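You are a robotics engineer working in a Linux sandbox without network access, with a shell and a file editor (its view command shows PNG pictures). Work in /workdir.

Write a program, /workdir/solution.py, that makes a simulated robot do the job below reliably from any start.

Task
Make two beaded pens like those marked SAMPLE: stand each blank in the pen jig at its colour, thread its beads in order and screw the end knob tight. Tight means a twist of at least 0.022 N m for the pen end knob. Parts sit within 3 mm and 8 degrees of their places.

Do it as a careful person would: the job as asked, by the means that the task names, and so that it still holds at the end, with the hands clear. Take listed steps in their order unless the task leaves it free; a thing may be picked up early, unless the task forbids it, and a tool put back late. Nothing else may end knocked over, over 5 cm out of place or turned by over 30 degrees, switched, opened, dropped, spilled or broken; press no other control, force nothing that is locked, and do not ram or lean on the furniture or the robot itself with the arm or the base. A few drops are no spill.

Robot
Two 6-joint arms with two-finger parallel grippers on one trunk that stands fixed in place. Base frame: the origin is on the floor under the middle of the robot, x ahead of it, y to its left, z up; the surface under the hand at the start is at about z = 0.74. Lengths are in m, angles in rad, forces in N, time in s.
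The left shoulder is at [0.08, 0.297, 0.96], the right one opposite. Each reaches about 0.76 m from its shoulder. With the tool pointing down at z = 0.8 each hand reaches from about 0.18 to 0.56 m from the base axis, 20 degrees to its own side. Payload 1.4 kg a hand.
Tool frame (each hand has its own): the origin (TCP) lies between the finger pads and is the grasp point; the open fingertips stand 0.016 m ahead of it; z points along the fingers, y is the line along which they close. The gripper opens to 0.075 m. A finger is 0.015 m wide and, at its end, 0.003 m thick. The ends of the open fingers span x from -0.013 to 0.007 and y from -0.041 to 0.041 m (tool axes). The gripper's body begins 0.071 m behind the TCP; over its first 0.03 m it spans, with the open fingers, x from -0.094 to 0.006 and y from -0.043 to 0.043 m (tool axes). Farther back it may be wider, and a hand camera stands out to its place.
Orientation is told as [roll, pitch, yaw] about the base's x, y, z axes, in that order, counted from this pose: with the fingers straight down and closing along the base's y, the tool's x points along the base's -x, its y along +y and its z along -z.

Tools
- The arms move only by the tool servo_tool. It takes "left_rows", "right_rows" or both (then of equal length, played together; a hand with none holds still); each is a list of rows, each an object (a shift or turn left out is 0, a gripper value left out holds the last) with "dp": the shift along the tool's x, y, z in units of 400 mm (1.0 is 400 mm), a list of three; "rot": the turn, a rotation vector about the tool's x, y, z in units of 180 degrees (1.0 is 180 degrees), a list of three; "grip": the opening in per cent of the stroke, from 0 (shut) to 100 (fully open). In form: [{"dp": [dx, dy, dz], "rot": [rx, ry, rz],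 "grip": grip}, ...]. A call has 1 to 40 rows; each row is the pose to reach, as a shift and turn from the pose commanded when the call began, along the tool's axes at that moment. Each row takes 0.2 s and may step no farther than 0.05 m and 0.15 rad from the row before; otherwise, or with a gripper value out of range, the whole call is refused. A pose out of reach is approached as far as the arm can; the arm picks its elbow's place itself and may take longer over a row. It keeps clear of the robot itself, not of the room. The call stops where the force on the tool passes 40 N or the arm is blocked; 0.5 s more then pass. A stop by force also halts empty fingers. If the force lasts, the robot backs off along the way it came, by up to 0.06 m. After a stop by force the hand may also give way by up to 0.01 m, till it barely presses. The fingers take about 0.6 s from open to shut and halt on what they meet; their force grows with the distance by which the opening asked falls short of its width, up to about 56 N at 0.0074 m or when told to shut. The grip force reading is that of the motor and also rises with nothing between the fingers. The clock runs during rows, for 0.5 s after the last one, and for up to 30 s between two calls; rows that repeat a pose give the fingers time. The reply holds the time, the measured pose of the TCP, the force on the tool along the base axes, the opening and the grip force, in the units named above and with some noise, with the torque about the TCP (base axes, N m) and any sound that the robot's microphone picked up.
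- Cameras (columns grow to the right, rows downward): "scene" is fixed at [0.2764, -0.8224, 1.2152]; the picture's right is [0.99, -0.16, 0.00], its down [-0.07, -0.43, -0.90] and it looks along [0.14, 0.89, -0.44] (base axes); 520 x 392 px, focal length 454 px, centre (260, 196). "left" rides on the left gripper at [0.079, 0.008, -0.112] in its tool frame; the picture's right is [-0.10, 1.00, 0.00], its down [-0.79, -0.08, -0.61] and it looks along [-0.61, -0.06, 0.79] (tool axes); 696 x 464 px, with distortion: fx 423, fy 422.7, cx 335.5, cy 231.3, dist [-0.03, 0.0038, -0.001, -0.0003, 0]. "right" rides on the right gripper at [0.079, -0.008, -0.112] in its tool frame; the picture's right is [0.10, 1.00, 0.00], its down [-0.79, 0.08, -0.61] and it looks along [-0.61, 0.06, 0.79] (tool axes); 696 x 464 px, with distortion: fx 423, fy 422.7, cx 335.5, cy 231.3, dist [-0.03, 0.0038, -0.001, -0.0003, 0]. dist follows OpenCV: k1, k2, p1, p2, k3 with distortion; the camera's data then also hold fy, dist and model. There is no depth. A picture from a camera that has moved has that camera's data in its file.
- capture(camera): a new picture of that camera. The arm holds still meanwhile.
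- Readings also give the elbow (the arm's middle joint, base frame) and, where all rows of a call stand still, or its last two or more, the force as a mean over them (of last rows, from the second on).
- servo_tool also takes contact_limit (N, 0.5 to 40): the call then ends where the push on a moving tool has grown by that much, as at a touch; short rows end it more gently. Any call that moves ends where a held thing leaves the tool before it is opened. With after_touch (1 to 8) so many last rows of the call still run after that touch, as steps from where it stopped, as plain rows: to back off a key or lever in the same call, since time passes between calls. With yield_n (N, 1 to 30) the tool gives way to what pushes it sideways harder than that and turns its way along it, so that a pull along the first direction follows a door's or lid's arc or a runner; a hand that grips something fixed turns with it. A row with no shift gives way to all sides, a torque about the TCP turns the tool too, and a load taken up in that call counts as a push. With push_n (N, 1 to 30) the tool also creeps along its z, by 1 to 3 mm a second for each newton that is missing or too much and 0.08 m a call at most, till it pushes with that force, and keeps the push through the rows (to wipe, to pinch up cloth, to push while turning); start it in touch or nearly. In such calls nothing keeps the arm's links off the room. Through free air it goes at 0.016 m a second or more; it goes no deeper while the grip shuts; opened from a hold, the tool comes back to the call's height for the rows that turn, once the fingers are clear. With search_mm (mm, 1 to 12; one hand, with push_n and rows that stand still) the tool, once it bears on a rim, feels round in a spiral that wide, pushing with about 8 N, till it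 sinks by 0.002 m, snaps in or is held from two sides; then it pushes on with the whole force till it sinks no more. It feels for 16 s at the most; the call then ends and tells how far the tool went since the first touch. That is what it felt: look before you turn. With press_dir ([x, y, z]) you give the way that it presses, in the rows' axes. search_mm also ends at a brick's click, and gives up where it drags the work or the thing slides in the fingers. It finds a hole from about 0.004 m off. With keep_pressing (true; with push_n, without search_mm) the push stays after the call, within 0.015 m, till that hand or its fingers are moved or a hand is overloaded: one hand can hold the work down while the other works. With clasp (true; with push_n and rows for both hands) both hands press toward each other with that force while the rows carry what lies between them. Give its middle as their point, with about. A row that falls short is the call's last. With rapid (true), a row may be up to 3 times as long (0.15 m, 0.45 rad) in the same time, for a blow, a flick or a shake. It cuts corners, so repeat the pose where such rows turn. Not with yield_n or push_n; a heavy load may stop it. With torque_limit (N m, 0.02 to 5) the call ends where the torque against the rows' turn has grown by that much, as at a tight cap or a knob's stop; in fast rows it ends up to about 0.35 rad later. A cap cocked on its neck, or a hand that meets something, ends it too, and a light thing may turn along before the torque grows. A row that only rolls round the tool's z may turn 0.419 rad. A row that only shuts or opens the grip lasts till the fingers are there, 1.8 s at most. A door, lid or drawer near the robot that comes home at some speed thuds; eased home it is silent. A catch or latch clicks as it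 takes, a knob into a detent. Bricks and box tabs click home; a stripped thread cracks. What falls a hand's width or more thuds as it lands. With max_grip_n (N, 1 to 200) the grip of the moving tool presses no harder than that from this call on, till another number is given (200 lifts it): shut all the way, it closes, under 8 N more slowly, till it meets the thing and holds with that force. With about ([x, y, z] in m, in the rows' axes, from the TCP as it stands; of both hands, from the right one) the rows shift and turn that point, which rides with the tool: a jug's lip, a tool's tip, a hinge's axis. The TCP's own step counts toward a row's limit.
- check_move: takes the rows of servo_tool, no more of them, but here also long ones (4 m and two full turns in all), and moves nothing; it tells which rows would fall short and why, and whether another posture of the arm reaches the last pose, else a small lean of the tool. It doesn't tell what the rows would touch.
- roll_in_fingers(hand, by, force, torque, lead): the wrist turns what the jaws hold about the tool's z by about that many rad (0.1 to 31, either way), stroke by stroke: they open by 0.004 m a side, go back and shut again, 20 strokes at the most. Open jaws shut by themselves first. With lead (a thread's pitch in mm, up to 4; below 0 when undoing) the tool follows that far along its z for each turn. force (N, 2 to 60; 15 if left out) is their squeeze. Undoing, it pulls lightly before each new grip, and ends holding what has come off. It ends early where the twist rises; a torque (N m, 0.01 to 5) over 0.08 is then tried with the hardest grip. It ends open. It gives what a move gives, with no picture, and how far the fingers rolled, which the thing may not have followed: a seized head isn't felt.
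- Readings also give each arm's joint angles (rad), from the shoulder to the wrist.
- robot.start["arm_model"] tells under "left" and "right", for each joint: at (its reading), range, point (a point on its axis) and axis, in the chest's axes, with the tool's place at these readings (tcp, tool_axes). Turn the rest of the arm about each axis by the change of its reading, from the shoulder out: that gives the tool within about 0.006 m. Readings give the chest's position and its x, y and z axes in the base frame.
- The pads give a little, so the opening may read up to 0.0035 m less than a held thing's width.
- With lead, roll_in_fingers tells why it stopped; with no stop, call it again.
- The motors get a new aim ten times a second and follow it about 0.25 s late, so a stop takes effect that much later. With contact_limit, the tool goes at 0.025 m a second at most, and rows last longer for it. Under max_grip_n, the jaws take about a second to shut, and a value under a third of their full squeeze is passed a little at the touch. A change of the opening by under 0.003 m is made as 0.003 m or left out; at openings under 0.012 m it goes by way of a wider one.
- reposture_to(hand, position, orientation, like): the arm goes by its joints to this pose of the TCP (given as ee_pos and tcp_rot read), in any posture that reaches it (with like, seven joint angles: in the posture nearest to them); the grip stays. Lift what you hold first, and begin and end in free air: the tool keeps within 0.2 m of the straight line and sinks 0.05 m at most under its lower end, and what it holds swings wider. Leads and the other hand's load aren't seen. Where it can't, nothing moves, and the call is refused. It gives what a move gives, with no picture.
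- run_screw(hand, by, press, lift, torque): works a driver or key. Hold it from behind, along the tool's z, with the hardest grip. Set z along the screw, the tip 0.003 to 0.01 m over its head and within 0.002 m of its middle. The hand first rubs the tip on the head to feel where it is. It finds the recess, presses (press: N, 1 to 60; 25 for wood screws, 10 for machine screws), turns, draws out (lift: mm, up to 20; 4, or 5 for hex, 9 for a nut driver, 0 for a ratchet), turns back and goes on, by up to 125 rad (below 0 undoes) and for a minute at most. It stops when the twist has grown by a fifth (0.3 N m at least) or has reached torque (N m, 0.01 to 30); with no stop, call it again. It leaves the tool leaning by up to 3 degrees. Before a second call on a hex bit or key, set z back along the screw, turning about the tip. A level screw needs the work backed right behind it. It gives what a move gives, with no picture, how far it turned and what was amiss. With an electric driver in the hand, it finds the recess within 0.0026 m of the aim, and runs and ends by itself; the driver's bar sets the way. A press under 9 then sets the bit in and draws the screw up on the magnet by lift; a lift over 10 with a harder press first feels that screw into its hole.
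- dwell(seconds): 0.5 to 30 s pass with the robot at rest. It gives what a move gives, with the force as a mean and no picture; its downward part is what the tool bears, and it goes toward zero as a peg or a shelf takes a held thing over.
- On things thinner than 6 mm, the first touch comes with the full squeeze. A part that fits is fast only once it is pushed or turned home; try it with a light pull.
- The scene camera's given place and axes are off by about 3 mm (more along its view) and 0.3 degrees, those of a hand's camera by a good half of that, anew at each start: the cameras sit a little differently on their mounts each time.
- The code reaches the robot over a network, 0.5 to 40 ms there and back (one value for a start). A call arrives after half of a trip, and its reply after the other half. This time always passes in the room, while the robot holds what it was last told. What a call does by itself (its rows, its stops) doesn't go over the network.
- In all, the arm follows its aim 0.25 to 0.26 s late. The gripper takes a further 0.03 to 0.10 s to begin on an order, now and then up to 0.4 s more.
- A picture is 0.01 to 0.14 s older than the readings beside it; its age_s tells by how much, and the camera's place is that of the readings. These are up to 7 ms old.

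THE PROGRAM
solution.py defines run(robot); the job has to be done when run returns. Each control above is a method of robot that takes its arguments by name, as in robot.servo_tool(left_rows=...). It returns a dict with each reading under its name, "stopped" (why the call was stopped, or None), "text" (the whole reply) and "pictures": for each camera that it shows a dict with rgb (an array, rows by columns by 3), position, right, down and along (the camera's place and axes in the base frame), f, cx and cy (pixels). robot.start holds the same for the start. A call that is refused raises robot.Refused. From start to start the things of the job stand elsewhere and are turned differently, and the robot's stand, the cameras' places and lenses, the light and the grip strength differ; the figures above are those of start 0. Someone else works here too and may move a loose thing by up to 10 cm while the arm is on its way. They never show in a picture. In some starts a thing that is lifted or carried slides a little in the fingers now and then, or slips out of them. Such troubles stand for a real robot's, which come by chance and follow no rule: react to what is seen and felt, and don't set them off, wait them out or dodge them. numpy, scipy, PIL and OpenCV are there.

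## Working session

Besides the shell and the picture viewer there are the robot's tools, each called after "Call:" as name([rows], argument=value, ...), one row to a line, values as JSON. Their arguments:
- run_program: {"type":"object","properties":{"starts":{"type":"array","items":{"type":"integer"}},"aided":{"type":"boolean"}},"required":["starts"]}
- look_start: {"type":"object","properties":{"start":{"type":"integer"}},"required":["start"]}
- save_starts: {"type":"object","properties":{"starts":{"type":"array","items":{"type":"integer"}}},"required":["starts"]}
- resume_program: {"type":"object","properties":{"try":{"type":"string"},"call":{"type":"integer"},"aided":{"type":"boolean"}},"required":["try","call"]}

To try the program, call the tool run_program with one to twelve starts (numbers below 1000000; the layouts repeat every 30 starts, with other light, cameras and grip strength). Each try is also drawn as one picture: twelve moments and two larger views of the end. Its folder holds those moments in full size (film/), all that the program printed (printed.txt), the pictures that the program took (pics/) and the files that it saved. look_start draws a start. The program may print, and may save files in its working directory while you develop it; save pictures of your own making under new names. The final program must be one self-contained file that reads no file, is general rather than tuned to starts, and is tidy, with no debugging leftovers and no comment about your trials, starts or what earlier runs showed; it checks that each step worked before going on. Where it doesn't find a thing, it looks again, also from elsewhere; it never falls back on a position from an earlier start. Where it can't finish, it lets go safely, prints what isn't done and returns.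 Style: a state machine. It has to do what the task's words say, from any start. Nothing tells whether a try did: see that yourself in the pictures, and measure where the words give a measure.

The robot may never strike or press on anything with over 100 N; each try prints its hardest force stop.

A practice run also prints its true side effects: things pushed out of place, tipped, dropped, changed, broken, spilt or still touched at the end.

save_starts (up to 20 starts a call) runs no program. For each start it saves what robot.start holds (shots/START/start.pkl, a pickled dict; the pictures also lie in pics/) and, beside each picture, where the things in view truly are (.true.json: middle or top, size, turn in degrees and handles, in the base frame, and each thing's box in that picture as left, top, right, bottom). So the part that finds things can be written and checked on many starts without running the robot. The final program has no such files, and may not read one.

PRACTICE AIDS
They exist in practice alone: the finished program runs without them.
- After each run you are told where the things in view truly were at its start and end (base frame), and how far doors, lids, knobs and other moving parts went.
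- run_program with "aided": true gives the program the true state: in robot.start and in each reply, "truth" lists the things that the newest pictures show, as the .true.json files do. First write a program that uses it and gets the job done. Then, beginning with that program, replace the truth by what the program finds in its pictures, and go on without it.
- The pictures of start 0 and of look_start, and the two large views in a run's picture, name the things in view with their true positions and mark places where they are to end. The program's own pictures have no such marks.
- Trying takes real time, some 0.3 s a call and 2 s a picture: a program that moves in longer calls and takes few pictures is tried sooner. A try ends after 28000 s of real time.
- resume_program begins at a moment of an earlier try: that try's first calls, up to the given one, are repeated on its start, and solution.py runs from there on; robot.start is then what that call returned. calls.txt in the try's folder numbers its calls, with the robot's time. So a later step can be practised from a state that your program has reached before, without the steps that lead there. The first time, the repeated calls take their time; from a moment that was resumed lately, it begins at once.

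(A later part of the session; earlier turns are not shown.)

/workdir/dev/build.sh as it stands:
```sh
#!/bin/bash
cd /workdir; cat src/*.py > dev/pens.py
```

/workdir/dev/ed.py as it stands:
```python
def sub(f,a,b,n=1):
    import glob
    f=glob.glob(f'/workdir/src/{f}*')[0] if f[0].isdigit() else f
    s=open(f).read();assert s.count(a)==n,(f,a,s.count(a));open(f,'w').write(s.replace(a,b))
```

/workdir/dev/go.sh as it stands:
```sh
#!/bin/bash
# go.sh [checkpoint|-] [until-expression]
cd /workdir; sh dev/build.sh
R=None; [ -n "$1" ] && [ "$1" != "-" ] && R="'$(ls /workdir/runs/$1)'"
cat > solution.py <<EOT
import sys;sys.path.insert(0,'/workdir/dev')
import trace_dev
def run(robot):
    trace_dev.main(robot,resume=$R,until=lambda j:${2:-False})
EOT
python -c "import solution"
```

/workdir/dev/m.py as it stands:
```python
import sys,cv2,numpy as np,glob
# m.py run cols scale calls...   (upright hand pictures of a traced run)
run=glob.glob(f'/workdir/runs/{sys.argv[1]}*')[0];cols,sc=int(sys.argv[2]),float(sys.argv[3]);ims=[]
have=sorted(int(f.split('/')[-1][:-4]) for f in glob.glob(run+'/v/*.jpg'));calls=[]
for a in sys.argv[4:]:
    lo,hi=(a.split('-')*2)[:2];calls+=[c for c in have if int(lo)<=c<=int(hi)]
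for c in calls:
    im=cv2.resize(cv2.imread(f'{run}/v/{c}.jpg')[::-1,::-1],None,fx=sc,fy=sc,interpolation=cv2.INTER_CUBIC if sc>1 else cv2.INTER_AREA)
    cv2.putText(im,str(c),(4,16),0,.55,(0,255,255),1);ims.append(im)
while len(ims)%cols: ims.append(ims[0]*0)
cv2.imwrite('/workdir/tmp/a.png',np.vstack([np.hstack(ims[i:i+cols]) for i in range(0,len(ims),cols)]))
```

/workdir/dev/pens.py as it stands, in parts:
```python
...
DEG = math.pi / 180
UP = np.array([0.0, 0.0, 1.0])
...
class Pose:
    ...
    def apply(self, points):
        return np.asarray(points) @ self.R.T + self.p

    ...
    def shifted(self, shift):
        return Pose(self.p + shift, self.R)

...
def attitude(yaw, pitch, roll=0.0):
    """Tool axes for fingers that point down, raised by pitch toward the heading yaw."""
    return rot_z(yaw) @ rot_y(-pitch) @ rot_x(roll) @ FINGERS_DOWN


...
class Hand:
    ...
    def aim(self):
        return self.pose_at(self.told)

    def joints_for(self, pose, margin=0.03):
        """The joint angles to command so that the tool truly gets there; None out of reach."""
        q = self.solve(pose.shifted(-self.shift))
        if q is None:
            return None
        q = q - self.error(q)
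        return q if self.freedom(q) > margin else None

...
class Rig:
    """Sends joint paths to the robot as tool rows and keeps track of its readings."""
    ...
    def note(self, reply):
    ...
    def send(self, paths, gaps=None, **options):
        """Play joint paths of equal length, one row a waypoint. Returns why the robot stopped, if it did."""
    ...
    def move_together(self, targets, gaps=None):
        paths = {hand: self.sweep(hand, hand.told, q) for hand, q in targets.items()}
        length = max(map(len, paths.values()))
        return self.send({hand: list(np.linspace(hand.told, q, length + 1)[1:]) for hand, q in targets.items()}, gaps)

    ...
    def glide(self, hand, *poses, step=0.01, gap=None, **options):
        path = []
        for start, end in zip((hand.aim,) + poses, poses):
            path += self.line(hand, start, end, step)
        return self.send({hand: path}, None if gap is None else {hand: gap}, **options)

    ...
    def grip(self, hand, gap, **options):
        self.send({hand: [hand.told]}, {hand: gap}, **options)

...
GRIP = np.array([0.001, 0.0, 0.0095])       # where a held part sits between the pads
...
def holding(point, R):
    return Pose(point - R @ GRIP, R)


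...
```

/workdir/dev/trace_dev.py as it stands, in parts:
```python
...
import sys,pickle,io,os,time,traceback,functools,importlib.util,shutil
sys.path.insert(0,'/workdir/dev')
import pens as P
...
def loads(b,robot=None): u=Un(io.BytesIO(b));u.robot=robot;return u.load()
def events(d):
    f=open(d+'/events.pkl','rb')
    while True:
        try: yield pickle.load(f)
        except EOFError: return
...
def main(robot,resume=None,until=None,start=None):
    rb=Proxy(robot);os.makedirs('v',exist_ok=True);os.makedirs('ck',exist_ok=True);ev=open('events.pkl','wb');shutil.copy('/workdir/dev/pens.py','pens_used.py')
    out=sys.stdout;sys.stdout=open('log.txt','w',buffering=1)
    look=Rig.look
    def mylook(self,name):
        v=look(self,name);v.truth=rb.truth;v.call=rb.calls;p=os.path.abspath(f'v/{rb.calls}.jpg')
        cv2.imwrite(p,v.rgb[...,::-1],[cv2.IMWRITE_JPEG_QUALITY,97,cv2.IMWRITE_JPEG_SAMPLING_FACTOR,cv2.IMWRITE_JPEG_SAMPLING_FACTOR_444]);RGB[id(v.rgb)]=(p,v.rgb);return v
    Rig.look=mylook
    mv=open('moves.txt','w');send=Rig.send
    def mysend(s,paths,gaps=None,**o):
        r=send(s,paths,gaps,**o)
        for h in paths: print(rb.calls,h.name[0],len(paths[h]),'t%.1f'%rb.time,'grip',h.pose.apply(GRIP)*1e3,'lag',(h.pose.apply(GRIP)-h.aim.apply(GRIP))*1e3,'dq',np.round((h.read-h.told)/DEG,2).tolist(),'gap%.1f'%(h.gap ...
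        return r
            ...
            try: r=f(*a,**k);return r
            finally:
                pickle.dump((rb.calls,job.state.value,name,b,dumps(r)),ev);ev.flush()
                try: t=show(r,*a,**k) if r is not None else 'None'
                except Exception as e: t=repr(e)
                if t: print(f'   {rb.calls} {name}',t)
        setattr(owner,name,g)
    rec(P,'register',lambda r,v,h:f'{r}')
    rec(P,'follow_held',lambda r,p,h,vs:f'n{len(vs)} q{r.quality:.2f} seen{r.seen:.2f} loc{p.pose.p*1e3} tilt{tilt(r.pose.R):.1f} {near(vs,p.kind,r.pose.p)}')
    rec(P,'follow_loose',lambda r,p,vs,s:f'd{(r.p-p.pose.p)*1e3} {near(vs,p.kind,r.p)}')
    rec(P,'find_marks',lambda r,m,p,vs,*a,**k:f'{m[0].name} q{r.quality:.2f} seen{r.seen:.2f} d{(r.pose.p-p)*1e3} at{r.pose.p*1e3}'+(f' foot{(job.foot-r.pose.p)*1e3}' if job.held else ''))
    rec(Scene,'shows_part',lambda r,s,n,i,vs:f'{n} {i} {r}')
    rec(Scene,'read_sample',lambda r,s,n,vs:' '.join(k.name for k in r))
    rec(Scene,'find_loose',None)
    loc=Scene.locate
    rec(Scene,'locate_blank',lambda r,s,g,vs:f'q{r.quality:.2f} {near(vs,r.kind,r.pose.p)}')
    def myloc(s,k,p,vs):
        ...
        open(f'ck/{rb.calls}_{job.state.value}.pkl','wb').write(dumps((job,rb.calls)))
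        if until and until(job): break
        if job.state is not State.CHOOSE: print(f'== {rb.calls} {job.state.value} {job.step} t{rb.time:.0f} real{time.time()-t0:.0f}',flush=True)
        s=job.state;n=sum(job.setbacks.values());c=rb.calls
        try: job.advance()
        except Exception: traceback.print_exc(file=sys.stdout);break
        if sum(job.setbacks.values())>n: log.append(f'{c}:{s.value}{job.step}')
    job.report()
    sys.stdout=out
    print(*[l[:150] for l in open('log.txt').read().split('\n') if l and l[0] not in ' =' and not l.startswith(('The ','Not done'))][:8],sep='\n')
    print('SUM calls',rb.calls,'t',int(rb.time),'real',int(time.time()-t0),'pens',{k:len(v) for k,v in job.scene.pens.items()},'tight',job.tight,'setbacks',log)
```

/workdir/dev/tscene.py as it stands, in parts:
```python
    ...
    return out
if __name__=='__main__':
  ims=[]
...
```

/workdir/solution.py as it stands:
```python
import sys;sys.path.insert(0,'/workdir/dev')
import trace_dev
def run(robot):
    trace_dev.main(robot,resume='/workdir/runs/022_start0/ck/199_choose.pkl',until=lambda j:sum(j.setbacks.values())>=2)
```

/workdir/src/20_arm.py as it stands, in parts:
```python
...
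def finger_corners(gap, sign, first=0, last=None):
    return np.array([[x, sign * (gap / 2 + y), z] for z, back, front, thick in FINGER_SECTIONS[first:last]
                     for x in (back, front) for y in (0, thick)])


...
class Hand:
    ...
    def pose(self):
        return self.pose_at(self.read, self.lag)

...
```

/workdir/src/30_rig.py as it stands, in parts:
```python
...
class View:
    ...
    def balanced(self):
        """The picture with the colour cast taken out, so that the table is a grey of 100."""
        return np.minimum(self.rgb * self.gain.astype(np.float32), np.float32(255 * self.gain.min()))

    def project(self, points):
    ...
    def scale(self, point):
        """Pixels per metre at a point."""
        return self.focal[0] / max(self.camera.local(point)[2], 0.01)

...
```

Call:
resume_program(try="021_start0", call=57, aided=true)

```text
start 0: the program ran to its end; ended at 283 s after 142 calls; force stops 0; side effects: none; picture: runs/022_start0/film.png
truly, at the start (base frame, m): pink pen blank middle [0.628, 0.148, 0.827], turned -69.0 degrees; cream ball bead middle [0.507, -0.273, 0.756], turned -90.0 degrees; gold spacer bead middle [0.331, -0.286, 0.744], turned -99.0 degrees; red book bead middle [0.427, 0.199, 0.759], turned -85.0 degrees; gold spacer bead middle [0.435, -0.091, 0.744], turned 151.0 degrees; pink ball bead middle [0.433, 0.034, 0.748], turned 176.0 degrees; teal pen blank middle [0.606, 0.204, 0.827], turned -69.0 degrees; purple cube bead middle [0.431, 0.153, 0.755], turned -85.0 degrees; yellow daisy bead middle [0.397, -0.357, 0.745], turned 22.0 degrees; white barrel bead middle [0.39, -0.192, 0.75], turned 99.0 degrees; gold spacer bead middle [0.447, -0.168, 0.752], turned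 131.0 degrees; green ball bead middle [0.623, 0.038, 0.748], turned 132.0 degrees; pen end knob middle [0.423, 0.244, 0.756], turned -85.0 degrees; pen end knob middle [0.383, 0.149, 0.756], turned -85.0 degrees; blue ball bead middle [0.375, 0.24, 0.756], turned -85.0 degrees; bead board middle [0.405, 0.174, 0.746], turned -85.0 degrees
truly, at the end (base frame, m): pink pen blank middle [0.498, -0.005, 0.828], turned -66.0 degrees; cream ball bead middle [0.498, -0.005, 0.842], turned -54.0 degrees; gold spacer bead middle [0.331, -0.286, 0.744], turned -99.0 degrees; red book bead middle [0.427, 0.199, 0.759], turned -85.0 degrees; gold spacer bead middle [0.499, -0.005, 0.854], turned 155.0 degrees; pink ball bead middle [0.433, 0.034, 0.748], turned 176.0 degrees; teal pen blank middle [0.497, -0.075, 0.828], turned -71.0 degrees; purple cube bead middle [0.431, 0.153, 0.755], turned -85.0 degrees; yellow daisy bead middle [0.397, -0.357, 0.745], turned 22.0 degrees; white barrel bead middle [0.39, -0.192, 0.75], turned 99.0 degrees; gold spacer bead middle [0.446, -0.167, 0.752], turned 131.0 degrees; green ball bead middle [0.623, 0.038, 0.748], turned 132.0 degrees; pen end knob middle [0.423, 0.244, 0.756], turned -85.0 degrees; pen end knob middle [0.383, 0.149, 0.756], turned -85.0 degrees; bead board middle [0.405, 0.174, 0.746], turned -85.0 degrees; pen blank holder middle [0.615, 0.173, 0.76], turned -69.0 degrees
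1 follow_held n1 q1.62 seen0.62 loc[ 2.3  0.1 10. ] tilt4.7 e[ 0.8  0.3 -1.5] T1
== 141 thread ('pink', 0) t212 real113
   144 settle n1 miss[-1.2  0.5 -2.8]
   146 register True
   146 follow_held n2 q1.19 seen0.53 loc[ 2.6 -0.   9.5] tilt2.0 e[1.5 0.1 0.7] T4
   146 find_marks rod q1.29 seen1.00 d[1.7 0.2 0.2] at[498.4  -4.9 910.2] foot[-2.7  0.2 10.5]
   153 settle n7 miss[-0.2 -0.2  0.1]
   155 register True
   155 follow_held n2 q1.13 seen0.51 loc[ 2.5 -0.1  9.6] tilt0.3 e[ 1.4 -0.2  0.6] T5
   155 find_marks rod q1.40 seen0.88 d[-0.8 -0.7  0. ] at[497.6  -5.7 910.2] foot[0.7 0.5 3.4]
   158 register True
   158 follow_held n2 q1.17 seen0.51 loc[ 2.7 -0.1  9.4] tilt3.0 e[1.4 0.  0.3] T5
   158 find_marks rod q1.51 seen0.32 d[0.2 0.2 0. ] at[497.8  -5.5 910.2] foot[ 0.4  0.8 -5.8]
   163 shows_part pink 0 True
== 163 inspect ('pink', 1) t235 real137
   168 locate gold spacer q1.94 at[434.3 -90.8 744.3] tilt0 e[-0.7  0.2  0.3] T0
   168 locate yellow daisy q0.95 at[434.1 -90.7 743.8] tilt0 e[ 37.1 266.3  -1.2] T0
== 168 pick ('pink', 1) t247 real145
   grasp right 30/30 g14 z4>34/30
   170 follow_loose d[ 1.4  3.2 -2.7] e[ 0.6  3.4 -2.4] T0
   171 settle n1 miss[2.8 4.9 0.9]
   172 follow_loose d[-0.5  1.7 -0.3] e[-1.2  1.9  0. ] T0
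   175 settle n3 miss[-0.7  0.1  1.1]
   176 follow_loose d[ 0.1 -0.2  0.1] e[-1.2  1.7  0.1] T0
   177 grip 14.6 F15.0 z749.4
   179 follow_held n1 q2.45 seen0.63 loc[ 3.7 -0.1 14.1] tilt2.1 e[-0.5  0.7  0.7] T1
== 179 thread ('pink', 1) t262 real156
   182 settle n1 miss[-0.3  0.6  3.4]
   184 register True
   184 follow_held n2 q1.95 seen0.67 loc[ 4.9 -0.2 14.4] tilt2.0 e[ 1.1  0.2 -0.3] T5
   184 find_marks rod q1.27 seen1.00 d[ 1.7  0.3 -1.4] at[498.4  -4.9 908.6] foot[-2.2  0.2 17.1]
   189 settle n5 miss[-0.4 -0.5 -1.1]
   191 register True
   191 follow_held n2 q1.80 seen0.66 loc[ 5.4 -0.2 13.7] tilt1.1 e[-0.6 -0.8  0.3] T3
   191 find_marks rod q1.27 seen0.79 d[-0.5 -0.1  0. ] at[497.9  -5.  908.6] foot[-0.5 -0.8  2.7]
   194 register True
   194 follow_held n2 q1.76 seen0.64 loc[ 5.5 -0.2 13.6] tilt0.6 e[ 0.  -0.7  0.5] T4
   194 find_marks rod q1.31 seen0.31 d[ 0.2 -0.2  0. ] at[498.1  -5.2 908.6] foot[-0.1 -0.5 -6.1]
   199 shows_part pink 1 True
Not done: the pink pen lacks red book, gold spacer, pink ball, end knob.
Not done: the teal pen lacks purple cube, yellow daisy, white barrel, gold spacer, green ball, end knob.












SUM calls 199 t 283 real 178 pens {'pink': 2, 'teal': 0} tight set() setbacks []
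```

```bash
cd /workdir && python - <<'EOF'
import sys;sys.path.insert(0,'/workdir/dev')
from ed import sub
f='/workdir/dev/trace_dev.py'
sub(f,"    look=Rig.look\n","    out=sys.stdout;sys.stdout=open('log.txt','w',buffering=1)\n    look=Rig.look\n")
sub(f,"""    print('\\n'*12+'SUM calls'""","""    sys.stdout=out
    print(*[l[:150] for l in open('log.txt').read().split('\\n') if l and l[0] not in ' =' and not l.startswith(('The ','Not done'))][:8],sep='\\n')
    print('SUM calls'""")
EOF
ls runs/022_start0/ck; sed -n 1,60p runs/022_start0/printed.txt | cut -c1-170; sed -n 1,45p runs/022_start0/moves.txt | cut -c1-190
sh dev/go.sh 022_start0/ck/199_choose.pkl "sum(j.setbacks.values())>=2"
```

```text
105_stand.pkl
124_choose.pkl
124_inspect.pkl
129_pick.pkl
141_thread.pkl
163_choose.pkl
163_inspect.pkl
168_pick.pkl
179_thread.pkl
199_choose.pkl
57_pick.pkl
70_stand.pkl
87_choose.pkl
87_inspect.pkl
92_pick.pkl
== 57 pick ('pink', -1) t0 real0
   grasp right 30/65 g26 z24>34/65
   60 follow_loose d[ 1.7 -1.  -0.3] e[ 1.   1.4 -1.2] T0
   61 settle n1 miss[0.1 2.  4.5]
   62 follow_loose d[ 1.  -0.8 -0.6] e[ 0.4  1.7 -1.5] T0
   66 settle n4 miss[-0.5  0.  -0.3]
   67 follow_loose d[-0.1  0.4  0.2] e[ 0.3  2.1 -1.4] T0
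   68 grip 11.2 F21.7 z811.7
   70 follow_held n1 q2.09 seen0.69 loc[16.8  0.3 19.4] tilt1.4 e[ 1.1  2.3 -0.2] T1
== 70 stand ('pink', -1) t103 real16
   76 settle n4 miss[-1.4  0.3  0.2]
   78 register True
   78 follow_held n2 q1.70 seen0.75 loc[17.2  0.1 16.8] tilt1.2 e[0.3 0.6 0.9] T1
   78 find_marks pink ring q1.93 seen1.00 d[-0.5 -0.3 -0.2] at[496.3  -5.5 789.8] foot[-3.4 -1.9 11.2]
   80 settle n2 miss[-0.2  0.8  1.1]
   82 register True
   82 follow_held n2 q1.74 seen0.75 loc[17.4 -0.  16.7] tilt0.4 e[-0.   0.2  0.8] T2
   82 find_marks pink ring q1.85 seen1.00 d[ 0.3 -0.2 -0.2] at[496.6  -5.7 789.6] foot[-0.7  1.3  8.2]
   STOP 83 stopped in row 14 (right hand): the force on the tool changed by as much as was asked; the commanded pose now 
   87 shows_part pink -1 True
== 87 inspect ('teal', -1) t124 real38
   92 locate_blank q1.16 e[-0.8 -0.7 -1.7] T0
== 92 pick ('teal', -1) t134 real45
   grasp right 40/70 g26 z24>27/70
   95 follow_loose d[3.2 1.6 1. ] e[ 2.4  0.8 -0.7] T0
   96 settle n1 miss[-1.   2.4  1. ]
   97 follow_loose d[1.  0.  0.8] e[ 0.2 -0.7 -0.9] T0
   101 settle n4 miss[-0.1  0.8 -1.1]
   102 follow_loose d[0.1 3.7 0.3] e[ 0.3  3.  -0.6] T0
   103 grip 11.2 F19.8 z812.6
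   105 follow_held n1 q1.90 seen0.73 loc[18.1  0.5 20. ] tilt1.8 e[1.8 3.7 1.1] T1
== 105 stand ('teal', -1) t157 real61
   110 settle n3 miss[ 0.7 -0.3 -0.5]
   112 register True
   112 follow_held n2 q1.54 seen0.75 loc[18.7  0.2 16.5] tilt0.6 e[0.7 0.4 0.1] T1
   112 find_marks teal ring q1.92 seen1.00 d[-1.8 -3.8 -3.4] at[495.1 -79.1 786.6] foot[ 0.   1.7 13.4]
   114 settle n2 miss[0.7 0.8 0.8]
   116 register True
   116 follow_held n2 q1.54 seen0.75 loc[18.7  0.1 16.2] tilt0.0 e[ 0.5 -0.5  0.4] T1
   116 find_marks teal ring q1.83 seen1.00 d[-0.  -1.2 -0.7] at[495.1 -80.3 785.9] foot[0.5 1.8 8.5]
   117 settle n1 miss[ 0.1  1.  -0.2]
   119 register True
   119 follow_held n2 q1.55 seen0.75 loc[18.7  0.1 16.3] tilt0.2 e[ 0.2 -0.2  0.6] T1
   119 find_marks teal ring q1.78 seen1.00 d[-0.2 -0.8 -0.3] at[494.9 -81.1 785.6] foot[0.1 1.9 7. ]
   STOP 120 stopped in row 14 (right hand): the force on the tool changed by as much as was asked; the commanded pose now 
   124 shows_part teal -1 True
== 124 inspect ('pink', 0) t182 real89
   129 locate cream ball q1.91 at[ 506.4 -271.6  754.4] tilt0 e[-0.6  1.4 -1.6] T0
   129 locate white barrel None
   129 locate end knob None
== 129 pick ('pink', 0) t196 real97
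   grasp right 0/25 g14 z1>34/25
   131 follow_loose d[-0.7 -0.9  1.5] e[-1.3  0.4 -0.1] T0
   132 settle n1 miss[ 4.7  6.2 -1.6]
   133 follow_loose d[ 1.  -0.3 -0.5] e[ 0.4  1.1 -2. ] T0
   137 settle n4 miss[-0.1  0.5  0.2]
   138 follow_loose d[-0.2 -0.2  0.1] e[ 0.2  0.9 -1.9] T0
   139 grip 17.0 F16.1 z755.2
   141 follow_held n1 q1.62 seen0.62 loc[ 2.3  0.1 10. ] tilt4.7 e[ 0.8  0.3 -1.5] T1
== 141 thread ('pink', 0) t212 real113
58 l 15 t86.0 grip [293.6 329.9 991.2] lag [ 0.4 -0.6 -1.7] dq [-0.02, 0.13, 0.28, -0.3, -0.14, -0.15] gap75.0 F [1.5, -0.1, -1.2] 
59 r 20 t90.6 grip [585.5 125.  844.2] lag [ 1.5 -0.4  2.1] dq [-0.09, -0.02, -0.75, 1.02, -0.35, -0.08] gap38.0 F [-2.7, -1.8, 0.8] 
61 r 5 t92.4 grip [629.1 151.5 843.3] lag [0.1 2.1 4.6] dq [0.0, 0.11, -1.2, 0.98, 0.06, 0.32] gap38.0 F [-12.5, -10.8, 1.3] 
63 r 4 t93.9 grip [628.5 150.6 819.9] lag [0.2 0.9 3.4] dq [0.12, -0.12, -0.5, 0.56, 0.12, 0.35] gap38.0 F [-11.0, -9.8, 2.9] 
64 r 4 t95.2 grip [628.4 150.4 819.7] lag [-0.1  2.   6. ] dq [0.04, -0.34, -0.51, 0.62, 0.17, 0.37] gap38.0 F [-2.9, -2.2, 2.0] 
65 r 4 t96.5 grip [629.  150.8 818.2] lag [1.1 2.3 7.1] dq [0.05, -0.25, -0.64, 0.27, 0.21, 0.31] gap38.0 F [-6.4, -4.0, 1.7] 
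66 r 4 t97.8 grip [627.8 149.7 816.1] lag [0.6 1.4 5.9] dq [0.08, -0.16, -0.97, 1.04, 0.25, 0.2] gap38.0 F [-4.3, -3.6, 1.5] 
68 r 1 t100.5 grip [626.7 150.  811.7] lag [-0.6  1.7  1.4] dq [0.02, 0.1, -0.57, 0.52, -0.13, -0.01] gap11.2 F [-2.3, -2.7, 0.6] {'max_grip_n': 18.0}
69 r 11 t103.2 grip [625.6 149.1 878.3] lag [-1.7  0.9 -6.8] dq [0.02, 0.66, -0.28, 0.27, -0.15, -0.03] gap11.4 F [-0.7, -0.2, -3.0] 
71 r 10 t105.9 grip [492.1  -5.1 883.6] lag [-2.8  1.6 -1.9] dq [0.38, -0.02, -0.08, 0.71, 0.61, 0.38] gap11.2 F [1.9, 3.5, -3.1] 
72 l 13 t109.2 grip [478.8  78.2 891.4] lag [-0.2  2.4  0.9] dq [-0.15, -0.36, 0.32, 0.01, 0.08, 0.13] gap75.0 F [-1.8, 0.7, -0.2] 
73 r 4 t110.5 grip [493.2  -5.5 870.2] lag [-1.7  1.2  2.7] dq [0.23, -0.59, -0.03, 0.73, 0.48, 0.38] gap11.2 F [0.5, -0.2, 1.5] 
74 r 4 t111.8 grip [495.6  -5.1 868.2] lag [-0.2  1.9  2.9] dq [0.19, -0.29, -0.17, 0.21, 0.4, 0.21] gap11.2 F [-0.5, 0.3, 0.6] 
75 r 4 t113.1 grip [493.8  -5.9 867.5] lag [-1.   1.8  2.8] dq [0.21, -0.44, -0.14, 0.53, 0.29, 0.12] gap11.2 F [0.1, -0.1, 0.3] 
76 r 4 t114.5 grip [493.5  -6.4 867.7] lag [-1.6  1.3  3. ] dq [0.18, -0.61, -0.03, 0.68, 0.23, 0.09] gap11.2 F [-1.9, -1.2, 0.9] 
79 r 4 t116.0 grip [495.5  -4.8 866.1] lag [-0.8  0.9  2.6] dq [0.19, -0.46, -0.04, 0.45, 0.23, -0.28] gap11.2 F [1.4, 0.9, 2.4] 
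80 r 4 t117.3 grip [496.1  -4.9 864.7] lag [-0.6  1.3  3.3] dq [0.02, -0.49, -0.1, 0.45, -0.12, -0.14] gap11.2 F [0.4, 0.8, 0.3] 
83 r 14 t121.2 grip [496.8  -4.3 813.6] lag [0.2 1.9 0.1] dq [0.15, 0.29, -0.08, -0.61, -0.11, -0.09] gap11.4 F [0.3, 0.8, -1.1] {'contact_limit': 8}
84 r 1 t122.2 grip [496.3  -5.  813.1] lag [-0.3  1.3 -0.4] dq [0.11, 0.3, 0.14, -0.84, -0.04, -0.08] gap26.4 F [0.4, -0.1, -0.8] 
85 r 8 t124.3 grip [450.5 -36.2 819.9] lag [-0.5  0.8 -3.6] dq [-0.12, 0.64, -0.24, -0.03, -0.32, 0.06] gap26.4 F [0.6, 0.9, -0.7] 
88 r 16 t128.2 grip [ 294.7 -328.2  990. ] lag [ 1.7  0.9 -2.2] dq [0.41, 0.35, 0.22, -0.52, 0.39, 0.3] gap26.4 F [0.4, 0.3, -0.7] 
89 l 11 t131.1 grip [590.4 205.8 858.9] lag [-4.   2.1  2.9] dq [-0.32, -0.99, 0.99, 0.29, -0.14, -0.27] gap75.0 F [-4.1, 0.7, 0.0] 
91 l 13 t134.4 grip [605.3 196.2 858.9] lag [-0.2  4.7  2.9] dq [-0.36, -0.85, 0.98, -0.51, -0.06, -0.35] gap75.0 F [-2.9, 2.6, -0.7] 
93 l 15 t138.8 grip [290.9 329.9 993.7] lag [-2.4 -0.6  0.8] dq [0.18, -0.54, 0.22, 0.29, 0.36, 0.27] gap75.0 F [-1.9, -0.7, -2.3] 
94 r 23 t144.4 grip [568.6 170.  843.1] lag [ 1.7 -0.1  1.8] dq [-0.01, 0.03, -0.29, 0.0, 0.01, 0.27] gap38.4 F [-2.6, -2.0, 2.1] 
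96 r 5 t146.0 grip [607.4 206.3 840.3] lag [-1.   2.5  1. ] dq [0.08, 0.36, -0.93, 0.52, 0.06, 0.24] gap38.4 F [-10.9, -10.6, 1.7] 
98 r 4 t147.4 grip [605.5 204.3 820.7] lag [-0.6  2.   3.6] dq [0.13, -0.05, -0.7, 0.71, 0.07, 0.27] gap38.4 F [-3.6, -3.7, 1.2] 
99 r 4 t148.8 grip [605.  203.7 819.1] lag [-1.6  2.9  5. ] dq [0.19, -0.43, -0.01, 0.14, 0.15, 0.48] gap38.4 F [-3.9, -3.2, 2.0] 
100 r 4 t150.1 grip [605.5 203.6 818.4] lag [-1.6  3.5  5.9] dq [0.22, -0.32, -0.49, 0.56, 0.27, 0.3] gap38.4 F [-2.0, -1.3, 1.3] 
101 r 4 t151.4 grip [606.1 203.1 816. ] lag [-0.8  3.1  4.1] dq [0.13, 0.03, -0.8, 0.49, 0.14, 0.25] gap38.4 F [-9.6, -9.1, 2.4] 
103 r 1 t154.1 grip [605.8 203.1 812.6] lag [-1.2  3.1  0.7] dq [0.01, 0.38, -0.79, 0.2, -0.46, 0.17] gap11.2 F [-11.6, -9.9, 3.0] {'max_grip_n': 18.0}
104 r 11 t156.8 grip [604.4 201.  875.9] lag [ -2.5   1.  -11. ] dq [0.03, 0.78, 0.29, -0.32, -0.24, 0.29] gap11.2 F [-1.4, -1.0, -2.4] 
106 r 16 t160.9 grip [492.9 -76.1 884.8] lag [-0.5  1.6 -1.8] dq [0.04, 0.41, 0.03, -0.45, -0.07, 0.19] gap11.2 F [-0.4, 0.2, 0.1] 
107 l 21 t166.4 grip [493.1 -21.3 872. ] lag [1.7 1.9 2.9] dq [-0.13, -0.47, 0.23, -0.27, 0.09, 0.57] gap75.0 F [1.4, -1.2, 2.4] 
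108 r 4 t167.7 grip [492.5 -76.5 868.3] lag [-0.9  1.3 -0.3] dq [-0.03, 0.01, 0.04, -0.04, -0.23, 0.19] gap11.2 F [-0.3, 0.4, 2.1] 
109 r 4 t169.1 grip [493.3 -76.3 868.8] lag [-0.5  1.8 -0. ] dq [0.06, 0.08, -0.07, -0.06, -0.35, 0.22] gap11.2 F [-3.2, -3.3, 2.8] 
110 r 4 t170.4 grip [494.2 -78.1 868. ] lag [ 0.3  1.1 -0.6] dq [0.08, 0.11, -0.36, 0.5, 0.17, 0.3] gap11.2 F [-0.6, 0.0, 2.3] 
113 r 4 t171.9 grip [494.  -77.5 861.3] lag [-0.7  2.  -0.3] dq [0.13, -0.01, -0.22, 0.44, 0.01, 0.08] gap11.2 F [-0.4, 0.6, 1.1] 
114 r 4 t173.3 grip [495.4 -78.7 862.4] lag [0.5 1.7 0.6] dq [-0.05, -0.06, -0.47, 0.73, -0.24, 0.06] gap11.2 F [-2.6, 0.2, 3.6] 
117 r 4 t174.8 grip [495.1 -79.4 860.6] lag [ 0.2  1.  -0.2] dq [-0.08, 0.06, -0.23, 0.31, -0.17, 0.06] gap11.2 F [0.9, 0.3, 1.0] 
120 r 14 t178.8 grip [497.6 -76.1 814.7] lag [2.7 4.3 0.5] dq [0.17, 1.5, -0.32, -2.87, -0.62, 0.29] gap11.2 F [0.2, -0.2, 0.5] {'contact_limit': 8}
121 r 1 t179.8 grip [497.3 -75.7 814.9] lag [2.4 4.7 0.7] dq [0.11, 1.49, -0.26, -2.99, -0.77, 0.26] gap26.4 F [0.4, 0.1, -0.5] 
122 r 8 t181.9 grip [ 448.  -101.6  821.2] lag [ 2.1  4.  -2.9] dq [0.15, 2.51, -0.32, -3.53, -0.66, 0.29] gap26.4 F [2.9, 1.8, -5.4] 
125 l 21 t186.9 grip [291.2 327.8 995.7] lag [-2.1 -2.7  2.8] dq [0.42, -0.46, -0.3, 0.75, 0.07, 0.69] gap75.0 F [0.5, -0.5, 0.1] 
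126 r 14 t190.6 grip [ 486.9 -260.9  771.5] lag [ 6.3  6.9 -0.6] dq [0.35, 0.34, 0.01, -1.9, -0.89, 0.29] gap75.0 F [-0.4, 0.1, 0.2] 
```

Call:
resume_program(try="022_start0", call=199, aided=true)

```text
start 0: the program ran to its end; ended at 419 s after 132 calls; force stops 0; side effects: bead book1 is still touched; picture: runs/023_start0/film.png
truly, at the start (base frame, m): pink pen blank middle [0.628, 0.148, 0.827], turned -69.0 degrees; cream ball bead middle [0.507, -0.273, 0.756], turned -90.0 degrees; gold spacer bead middle [0.331, -0.286, 0.744], turned -99.0 degrees; red book bead middle [0.427, 0.199, 0.759], turned -85.0 degrees; gold spacer bead middle [0.435, -0.091, 0.744], turned 151.0 degrees; pink ball bead middle [0.433, 0.034, 0.748], turned 176.0 degrees; teal pen blank middle [0.606, 0.204, 0.827], turned -69.0 degrees; purple cube bead middle [0.431, 0.153, 0.755], turned -85.0 degrees; yellow daisy bead middle [0.397, -0.357, 0.745], turned 22.0 degrees; white barrel bead middle [0.39, -0.192, 0.75], turned 99.0 degrees; gold spacer bead middle [0.447, -0.168, 0.752], turned 131.0 degrees; green ball bead middle [0.623, 0.038, 0.748], turned 132.0 degrees; pen end knob middle [0.423, 0.244, 0.756], turned -85.0 degrees; pen end knob middle [0.383, 0.149, 0.756], turned -85.0 degrees; blue ball bead middle [0.375, 0.24, 0.756], turned -85.0 degrees; bead board middle [0.405, 0.174, 0.746], turned -85.0 degrees
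truly, at the end (base frame, m): pink pen blank middle [0.499, -0.006, 0.828], turned -56.0 degrees; cream ball bead middle [0.297, -0.196, 0.749], turned 70.0 degrees; gold spacer bead middle [0.331, -0.286, 0.744], turned -99.0 degrees; red book bead middle [0.498, -0.005, 0.952], turned -125.0 degrees; gold spacer bead middle [0.5, -0.007, 0.838], turned 157.0 degrees; pink ball bead middle [0.433, 0.034, 0.748], turned 176.0 degrees; teal pen blank middle [0.498, -0.075, 0.828], turned -79.0 degrees; purple cube bead middle [0.431, 0.153, 0.755], turned -85.0 degrees; yellow daisy bead middle [0.397, -0.357, 0.745], turned 22.0 degrees; white barrel bead middle [0.391, -0.194, 0.75], turned 99.0 degrees; gold spacer bead middle [0.446, -0.168, 0.752], turned 129.0 degrees; green ball bead middle [0.623, 0.038, 0.748], turned 132.0 degrees; pen end knob middle [0.422, 0.245, 0.756], turned -85.0 degrees; pen end knob middle [0.383, 0.149, 0.756], turned -85.0 degrees; bead board middle [0.479, -0.251, 0.746], turned -92.0 degrees; orange cube bead middle [0.454, -0.273, 0.755], turned -92.0 degrees
thread: the red book does not go on the rod
recover: out of reach for the left hand
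SUM calls 331 t 418 real 160 pens {'pink': 2, 'teal': 0} tight set() setbacks ["215:thread('pink', 2)", "331:recover('pink', 2)"]
```

```bash
cd /workdir && cut -c1-150 runs/023_start0/log.txt | head -70; rm -f tmp/a.png; python dev/m.py 023 4 0.55 205-245
```

```text
== 199 inspect ('pink', 2) t0 real0
   204 locate red book q1.77 at[427.1 199.2 759.2] tilt0 e[0.1 0.2 0.2] T0
== 204 pick ('pink', 2) t294 real7
   grasp left 8/25 g14 z1>-35/25
   206 follow_loose d[ 1.6  0.  -2.5] e[ 1.8  0.2 -2.3] T0
   207 settle n1 miss[ 1.2 -1.4  2. ]
   208 follow_loose d[ 1.5  0.1 -2.3] e[ 1.6  0.3 -2. ] T0
   211 settle n3 miss[-0.1  0.7  0.6]
   212 follow_loose d[0.  0.1 0.2] e[ 1.6  0.4 -1.9] T0
   213 grip 17.6 F15.8 z757.3
   215 follow_held n1 q2.79 seen0.45 loc[-0.9 -0.1 10.3] tilt1.2 e[ 4.   0.8 -1.5] T1
== 215 thread ('pink', 2) t306 real18
   218 settle n1 miss[-0.4  0.8 -3.1]
   220 register True
   220 follow_held n2 q1.38 seen0.51 loc[-0.8 -0.3 10.2] tilt1.8 e[ 5.1 -2.4 -2.1] T3
   220 find_marks rod q1.57 seen1.00 d[ 2.7  0.2 -1. ] at[499.5  -4.9 909. ] foot[-3.3  0.9 10.9]
   224 settle n4 miss[ 0.2 -0.3  0.2]
   226 register True
   226 follow_held n2 q1.40 seen0.51 loc[-0.5 -0.4  9.8] tilt0.6 e[ 4.4 -2.  -2.1] T1
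   226 find_marks rod q1.43 seen0.83 d[0.4 0.8 0. ] at[500.   -4.2 909. ] foot[-0.6 -1.   3.9]
   228 settle n2 miss[0.1 0.4 0.5]
   230 register True
   230 follow_held n2 q1.40 seen0.50 loc[-0.4 -0.3  9.5] tilt0.4 e[ 4.9 -1.5 -1.8] T2
   230 find_marks rod q1.45 seen0.83 d[-0.   0.2  0. ] at[499.9  -4.  909. ] foot[-0.1  0.4  4.2]
   233 register True
   233 follow_held n2 q1.42 seen0.49 loc[-0.6 -0.3  9.8] tilt2.5 e[ 5.  -1.3 -2.1] T1
   233 find_marks rod q1.01 seen0.82 d[-5.5  4.4  0. ] at[494.4   0.5 909. ] foot[10.  -7.  -2.1]
   236 settle n2 miss[-1.9 -0.2 -1.2]
   238 register True
   238 follow_held n2 q1.44 seen0.50 loc[-0.5 -0.3  9.7] tilt0.9 e[ 4.9 -2.1 -2.2] T3
   238 find_marks rod q1.50 seen1.00 d[ 1.7 -2.5 -0.4] at[501.6  -6.5 908.6] foot[-3.9  2.3 12.2]
   245 settle n7 miss[ 0.6  0.7 -0.7]
   247 register True
   247 follow_held n2 q1.40 seen0.49 loc[-0.7 -0.4 10. ] tilt0.7 e[ 4.4 -2.  -1.8] T3
   247 find_marks rod q1.46 seen0.63 d[ 1.1 -1.4  0. ] at[502.7  -7.8 908.6] foot[-0.3  2.   2.6]
   252 settle n5 miss[-0.1  0.1 -0.2]
   254 register True
   254 follow_held n2 q1.39 seen0.50 loc[-0.6 -0.4  9.9] tilt0.4 e[ 4.5 -1.6 -1.1] T3
   254 find_marks rod q1.49 seen0.70 d[ 0.  -0.1  0. ] at[502.7  -7.9 908.6] foot[-0.2  0.3  3.3]
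   257 register True
   257 follow_held n2 q1.36 seen0.49 loc[-0.8 -0.4 10.2] tilt0.7 e[ 4.6 -2.1 -1.7] T2
   257 find_marks rod q1.68 seen0.39 d[ 0.4 -0.3  0. ] at[503.1  -8.2 908.6] foot[ 1.4 -1.  -1.3]
   260 settle n2 miss[ 1.1  2.2 -2.2]
   262 register True
   262 follow_held n2 q1.36 seen0.50 loc[-0.6 -0.3  9.8] tilt0.6 e[ 5.6 -1.4 -2.4] T3
   262 find_marks rod q1.56 seen1.00 d[ 1.2  0.3 -0.4] at[503.9  -7.6 908.2] foot[-0.3  2.3 11.4]
   267 settle n5 miss[-0.3 -0.   1. ]
   269 register True
   269 follow_held n2 q1.41 seen0.50 loc[-0.6 -0.3  9.8] tilt0.2 e[ 4.7 -2.4 -1.3] T2
   269 find_marks rod q1.46 seen0.89 d[-0.7 -0.8  0. ] at[503.2  -8.4 908.2] foot[1.5 0.  4.5]
   272 register True
   272 follow_held n2 q1.36 seen0.50 loc[-0.7 -0.3  9.9] tilt0.2 e[ 5.  -1.6 -1.9] T2
   272 find_marks rod q1.52 seen0.29 d[-1.7  1.8  0. ] at[501.5  -6.6 908.2] foot[ 3.5 -1.9 -7.1]
   274 settle n1 miss[-0.2  0.8 -4.5]
   276 register True
   276 follow_held n2 q1.36 seen0.51 loc[-0.9 -0.4 10.4] tilt1.3 e[ 5.2 -2.9 -1.7] T2
   276 find_marks rod q1.52 seen1.00 d[-1.7  1.4  0.9] at[501.5  -7.  909.1] foot[ 1.4 -0.9  7.2]
   281 settle n5 miss[ 0.5 -0.1 -0.9]
   283 register True
   283 follow_held n2 q1.36 seen0.51 loc[-1.1 -0.4 10.6] tilt0.5 e[ 5.3 -2.5 -2.4] T2
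   283 find_marks rod q1.53 seen0.65 d[-0.3  0.3  0. ] at[501.2  -6.7 909.1] foot[0.2 0.2 2.5]
   289 settle n6 miss[-0.2 -0.7  0.7]
   291 register True
   291 follow_held n2 q1.37 seen0.51 loc[-0.6 -0.3  9.7] tilt0.1 e[ 4.5 -2.2 -2.1] T1
   291 find_marks rod q1.53 seen0.79 d[-0.  -0.3  0. ] at[501.2  -7.  909.1] foot[-1.7  0.8  4.8]
   294 register True
   294 follow_held n2 q1.43 seen0.49 loc[-0.6 -0.2  9.7] tilt3.7 e[ 4.4 -2.5 -1.8] T1
   294 find_marks rod q1.65 seen0.36 d[ 1.5 -1.2  0. ] at[502.6  -8.2 909.1] foot[-0.5  0.5 -1.9]
   297 settle n2 miss[-1.  -1.   0.4]
   299 register True
```

View /workdir/tmp/a.png

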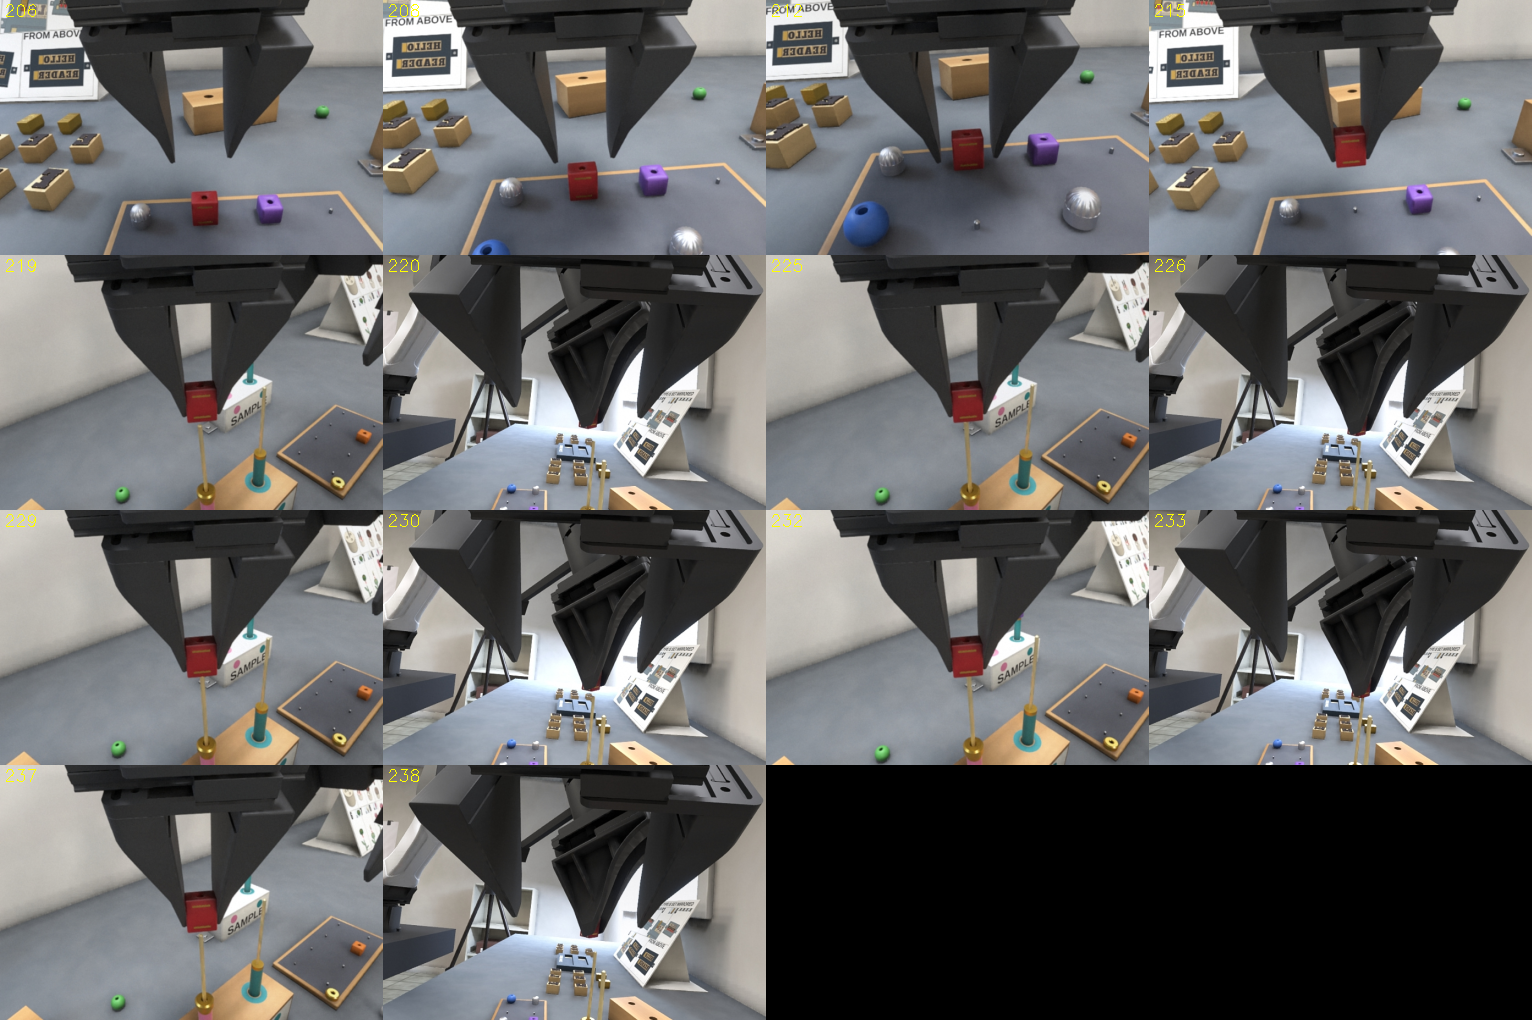

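```bash
cd /workdir && cat > dev/ov.py <<'EOF'
import sys,glob;sys.path.insert(0,'/workdir/dev')
from trace_dev import *
def rundir(s): return sorted(glob.glob(f'/workdir/runs/{s}*'))[0]
def tile(v,c,shapes,mm=.024,n=300,text=''):
    """crop about c with outlines; shapes: (points,colour)"""
    p=v.project(np.array(c));s=v.scale(np.array(c))*mm
    g=np.stack(np.meshgrid(np.linspace(1,-1,n),np.linspace(1,-1,n)),-1)*s+p
    im=cv2.remap(v.balanced(),g.astype(np.float32),None,cv2.INTER_CUBIC);im=np.uint8(np.clip(255*(np.maximum(im,0)/230)**.75,0,255)).copy()
    for pts,col in shapes:
        q=(1-(v.project(pts)-p)/s)/2*(n-1)
        if len(pts)==1: cv2.drawMarker(im,tuple(np.int32(np.round(q[0])).tolist()),col,cv2.MARKER_CROSS,7)
        else: cv2.polylines(im,[np.int32(np.round(cv2.convexHull(np.float32(q))*16))],True,col,1,cv2.LINE_AA,4)
    cv2.putText(im,f'{getattr(v,"call","")} {text}',(3,13),0,.42,(255,255,0),1);return im
def fingers(v,name):
    t,g=v.tools[name];return [(t.apply(finger_corners(g,s,0,2)),(0,160,255)) for s in(-1,1)]
def save(ims,cols):
    while len(ims)%cols: ims.append(ims[0]*0)
    cv2.imwrite('/workdir/tmp/a.png',np.vstack([np.hstack(ims[i:i+cols]) for i in range(0,len(ims),cols)])[...,::-1])
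def tiles(run,lo,hi,names):
    ims=[]
    for c,st,name,b,r in events(rundir(run)):
        if not lo<=c<=hi or name not in names: continue
        a,k=loads(b);r=loads(r)
        if name=='follow_held':
            part,hand,vs=a
            for v in vs: ims.append(tile(v,r.pose.p,fingers(v,hand.name)+[(r.pose.apply(part.kind.points),(0,255,0))]+[(r.pose.apply([[0,0,e*part.kind.height/2]]),(0,255,0)) for e in(-1,1)],.05 if part.kind.blank else .024,text=f'held q{r.quality:.2f}'))
        if name=='find_marks':
            for v in a[2]: ims.append(tile(v,r.pose.p,[(r.pose.apply(m.points),(0,255,0)) for m in a[0]],text=f'marks q{r.quality:.2f}'))
        if name=='follow_loose' and r:
            v=a[1][-1];ims.append(tile(v,r.p,fingers(v,v.name)+[(r.apply(a[0].kind.points),(0,255,0))],text='loose'))
        if name=='locate':
            for v in a[3]: ims.append(tile(v,a[2],[(r.pose.apply(r.kind.points),(0,255,0))]+[(r.pose.apply([[0,0,e*r.kind.height/2]]),(255,0,255)) for e in r.kind.bores] if r else [],text=f'{a[1].name} '+(f'q{r.quality:.2f}' if r else '-')))
    return ims
if __name__=='__main__':
    ims=[]
    for spec in sys.argv[3:]:
        run,rng=spec.split(':');lo,hi=(rng.split('-')*2)[:2];ims+=tiles(run,int(lo),int(hi),sys.argv[2].split(','))
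    save(ims,int(sys.argv[1]))
EOF
rm -f tmp/a.png; python dev/ov.py 5 follow_loose,follow_held,find_marks 023:206-230
```

```text
(no output)
```

View /workdir/tmp/a.png

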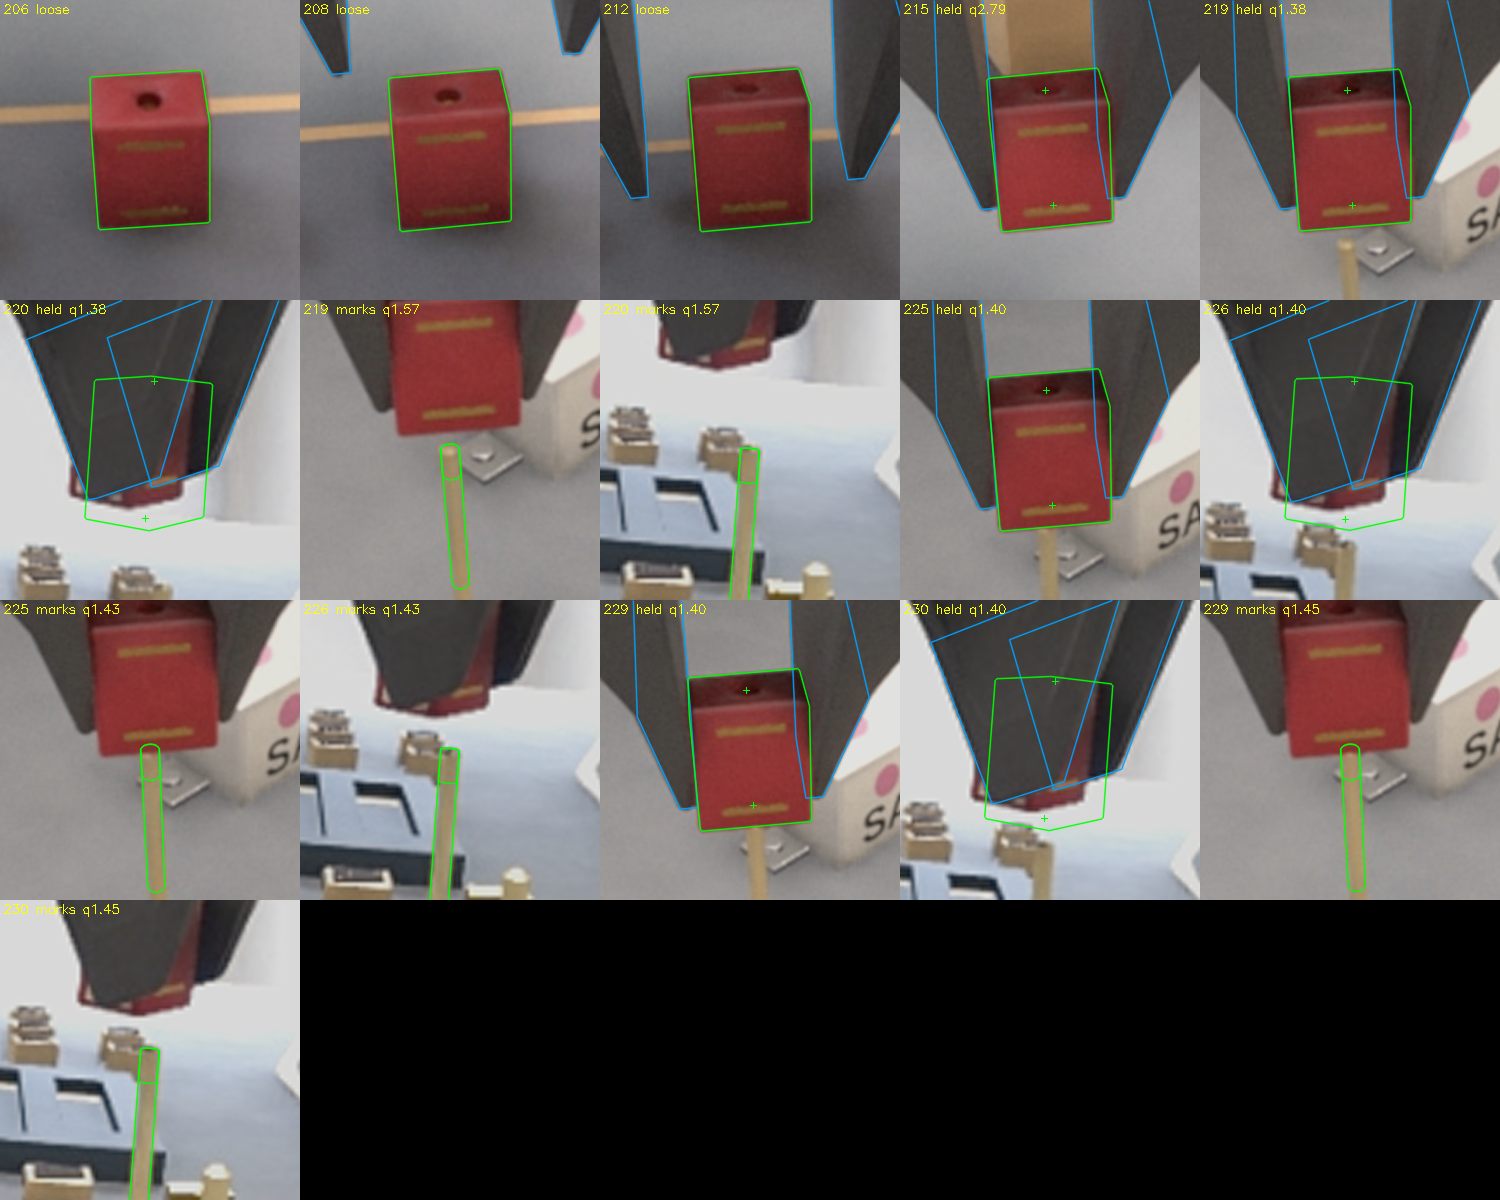

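```bash
cd /workdir && cat > solution.py <<'EOF'
import sys;sys.path.insert(0,'/workdir/dev')
from pens import *
np.set_printoptions(precision=1,suppress=True,linewidth=200)
def run(robot):
    rig=Rig(robot);L,R=rig.hands
    def lag(h): return str((h.pose.apply(GRIP)-h.aim.apply(GRIP))*1e3)
    rig.move_together({L:L.rest})
    for p,yaw,pitch in(((.6,.05,.9),30,65),((.5,-.04,.93),30,25),((.36,-.25,.83),0,25)):
        G=holding(np.array(p),attitude(yaw*DEG,pitch*DEG))
        rig.move_together({R:R.joints_for(G.shifted(.03*UP))})
        for mode in('dwell','rows','grip','open'):
            rig.glide(R,G.shifted(.015*UP),G,step=.008);o=[lag(R)]
            for i in range(3):
                if mode=='dwell': rig.note(robot.dwell(seconds=1.5))
                if mode=='rows': rig.send({R:[R.told]*5})
                if mode=='grip': rig.grip(R,(.02,.03,.02)[i],max_grip_n=18)
                if mode=='open': rig.grip(R,(.03,.02,.03)[i],max_grip_n=200)
                o.append(lag(R))
            print(mode,*o)
EOF
```

```text
(no output)
```

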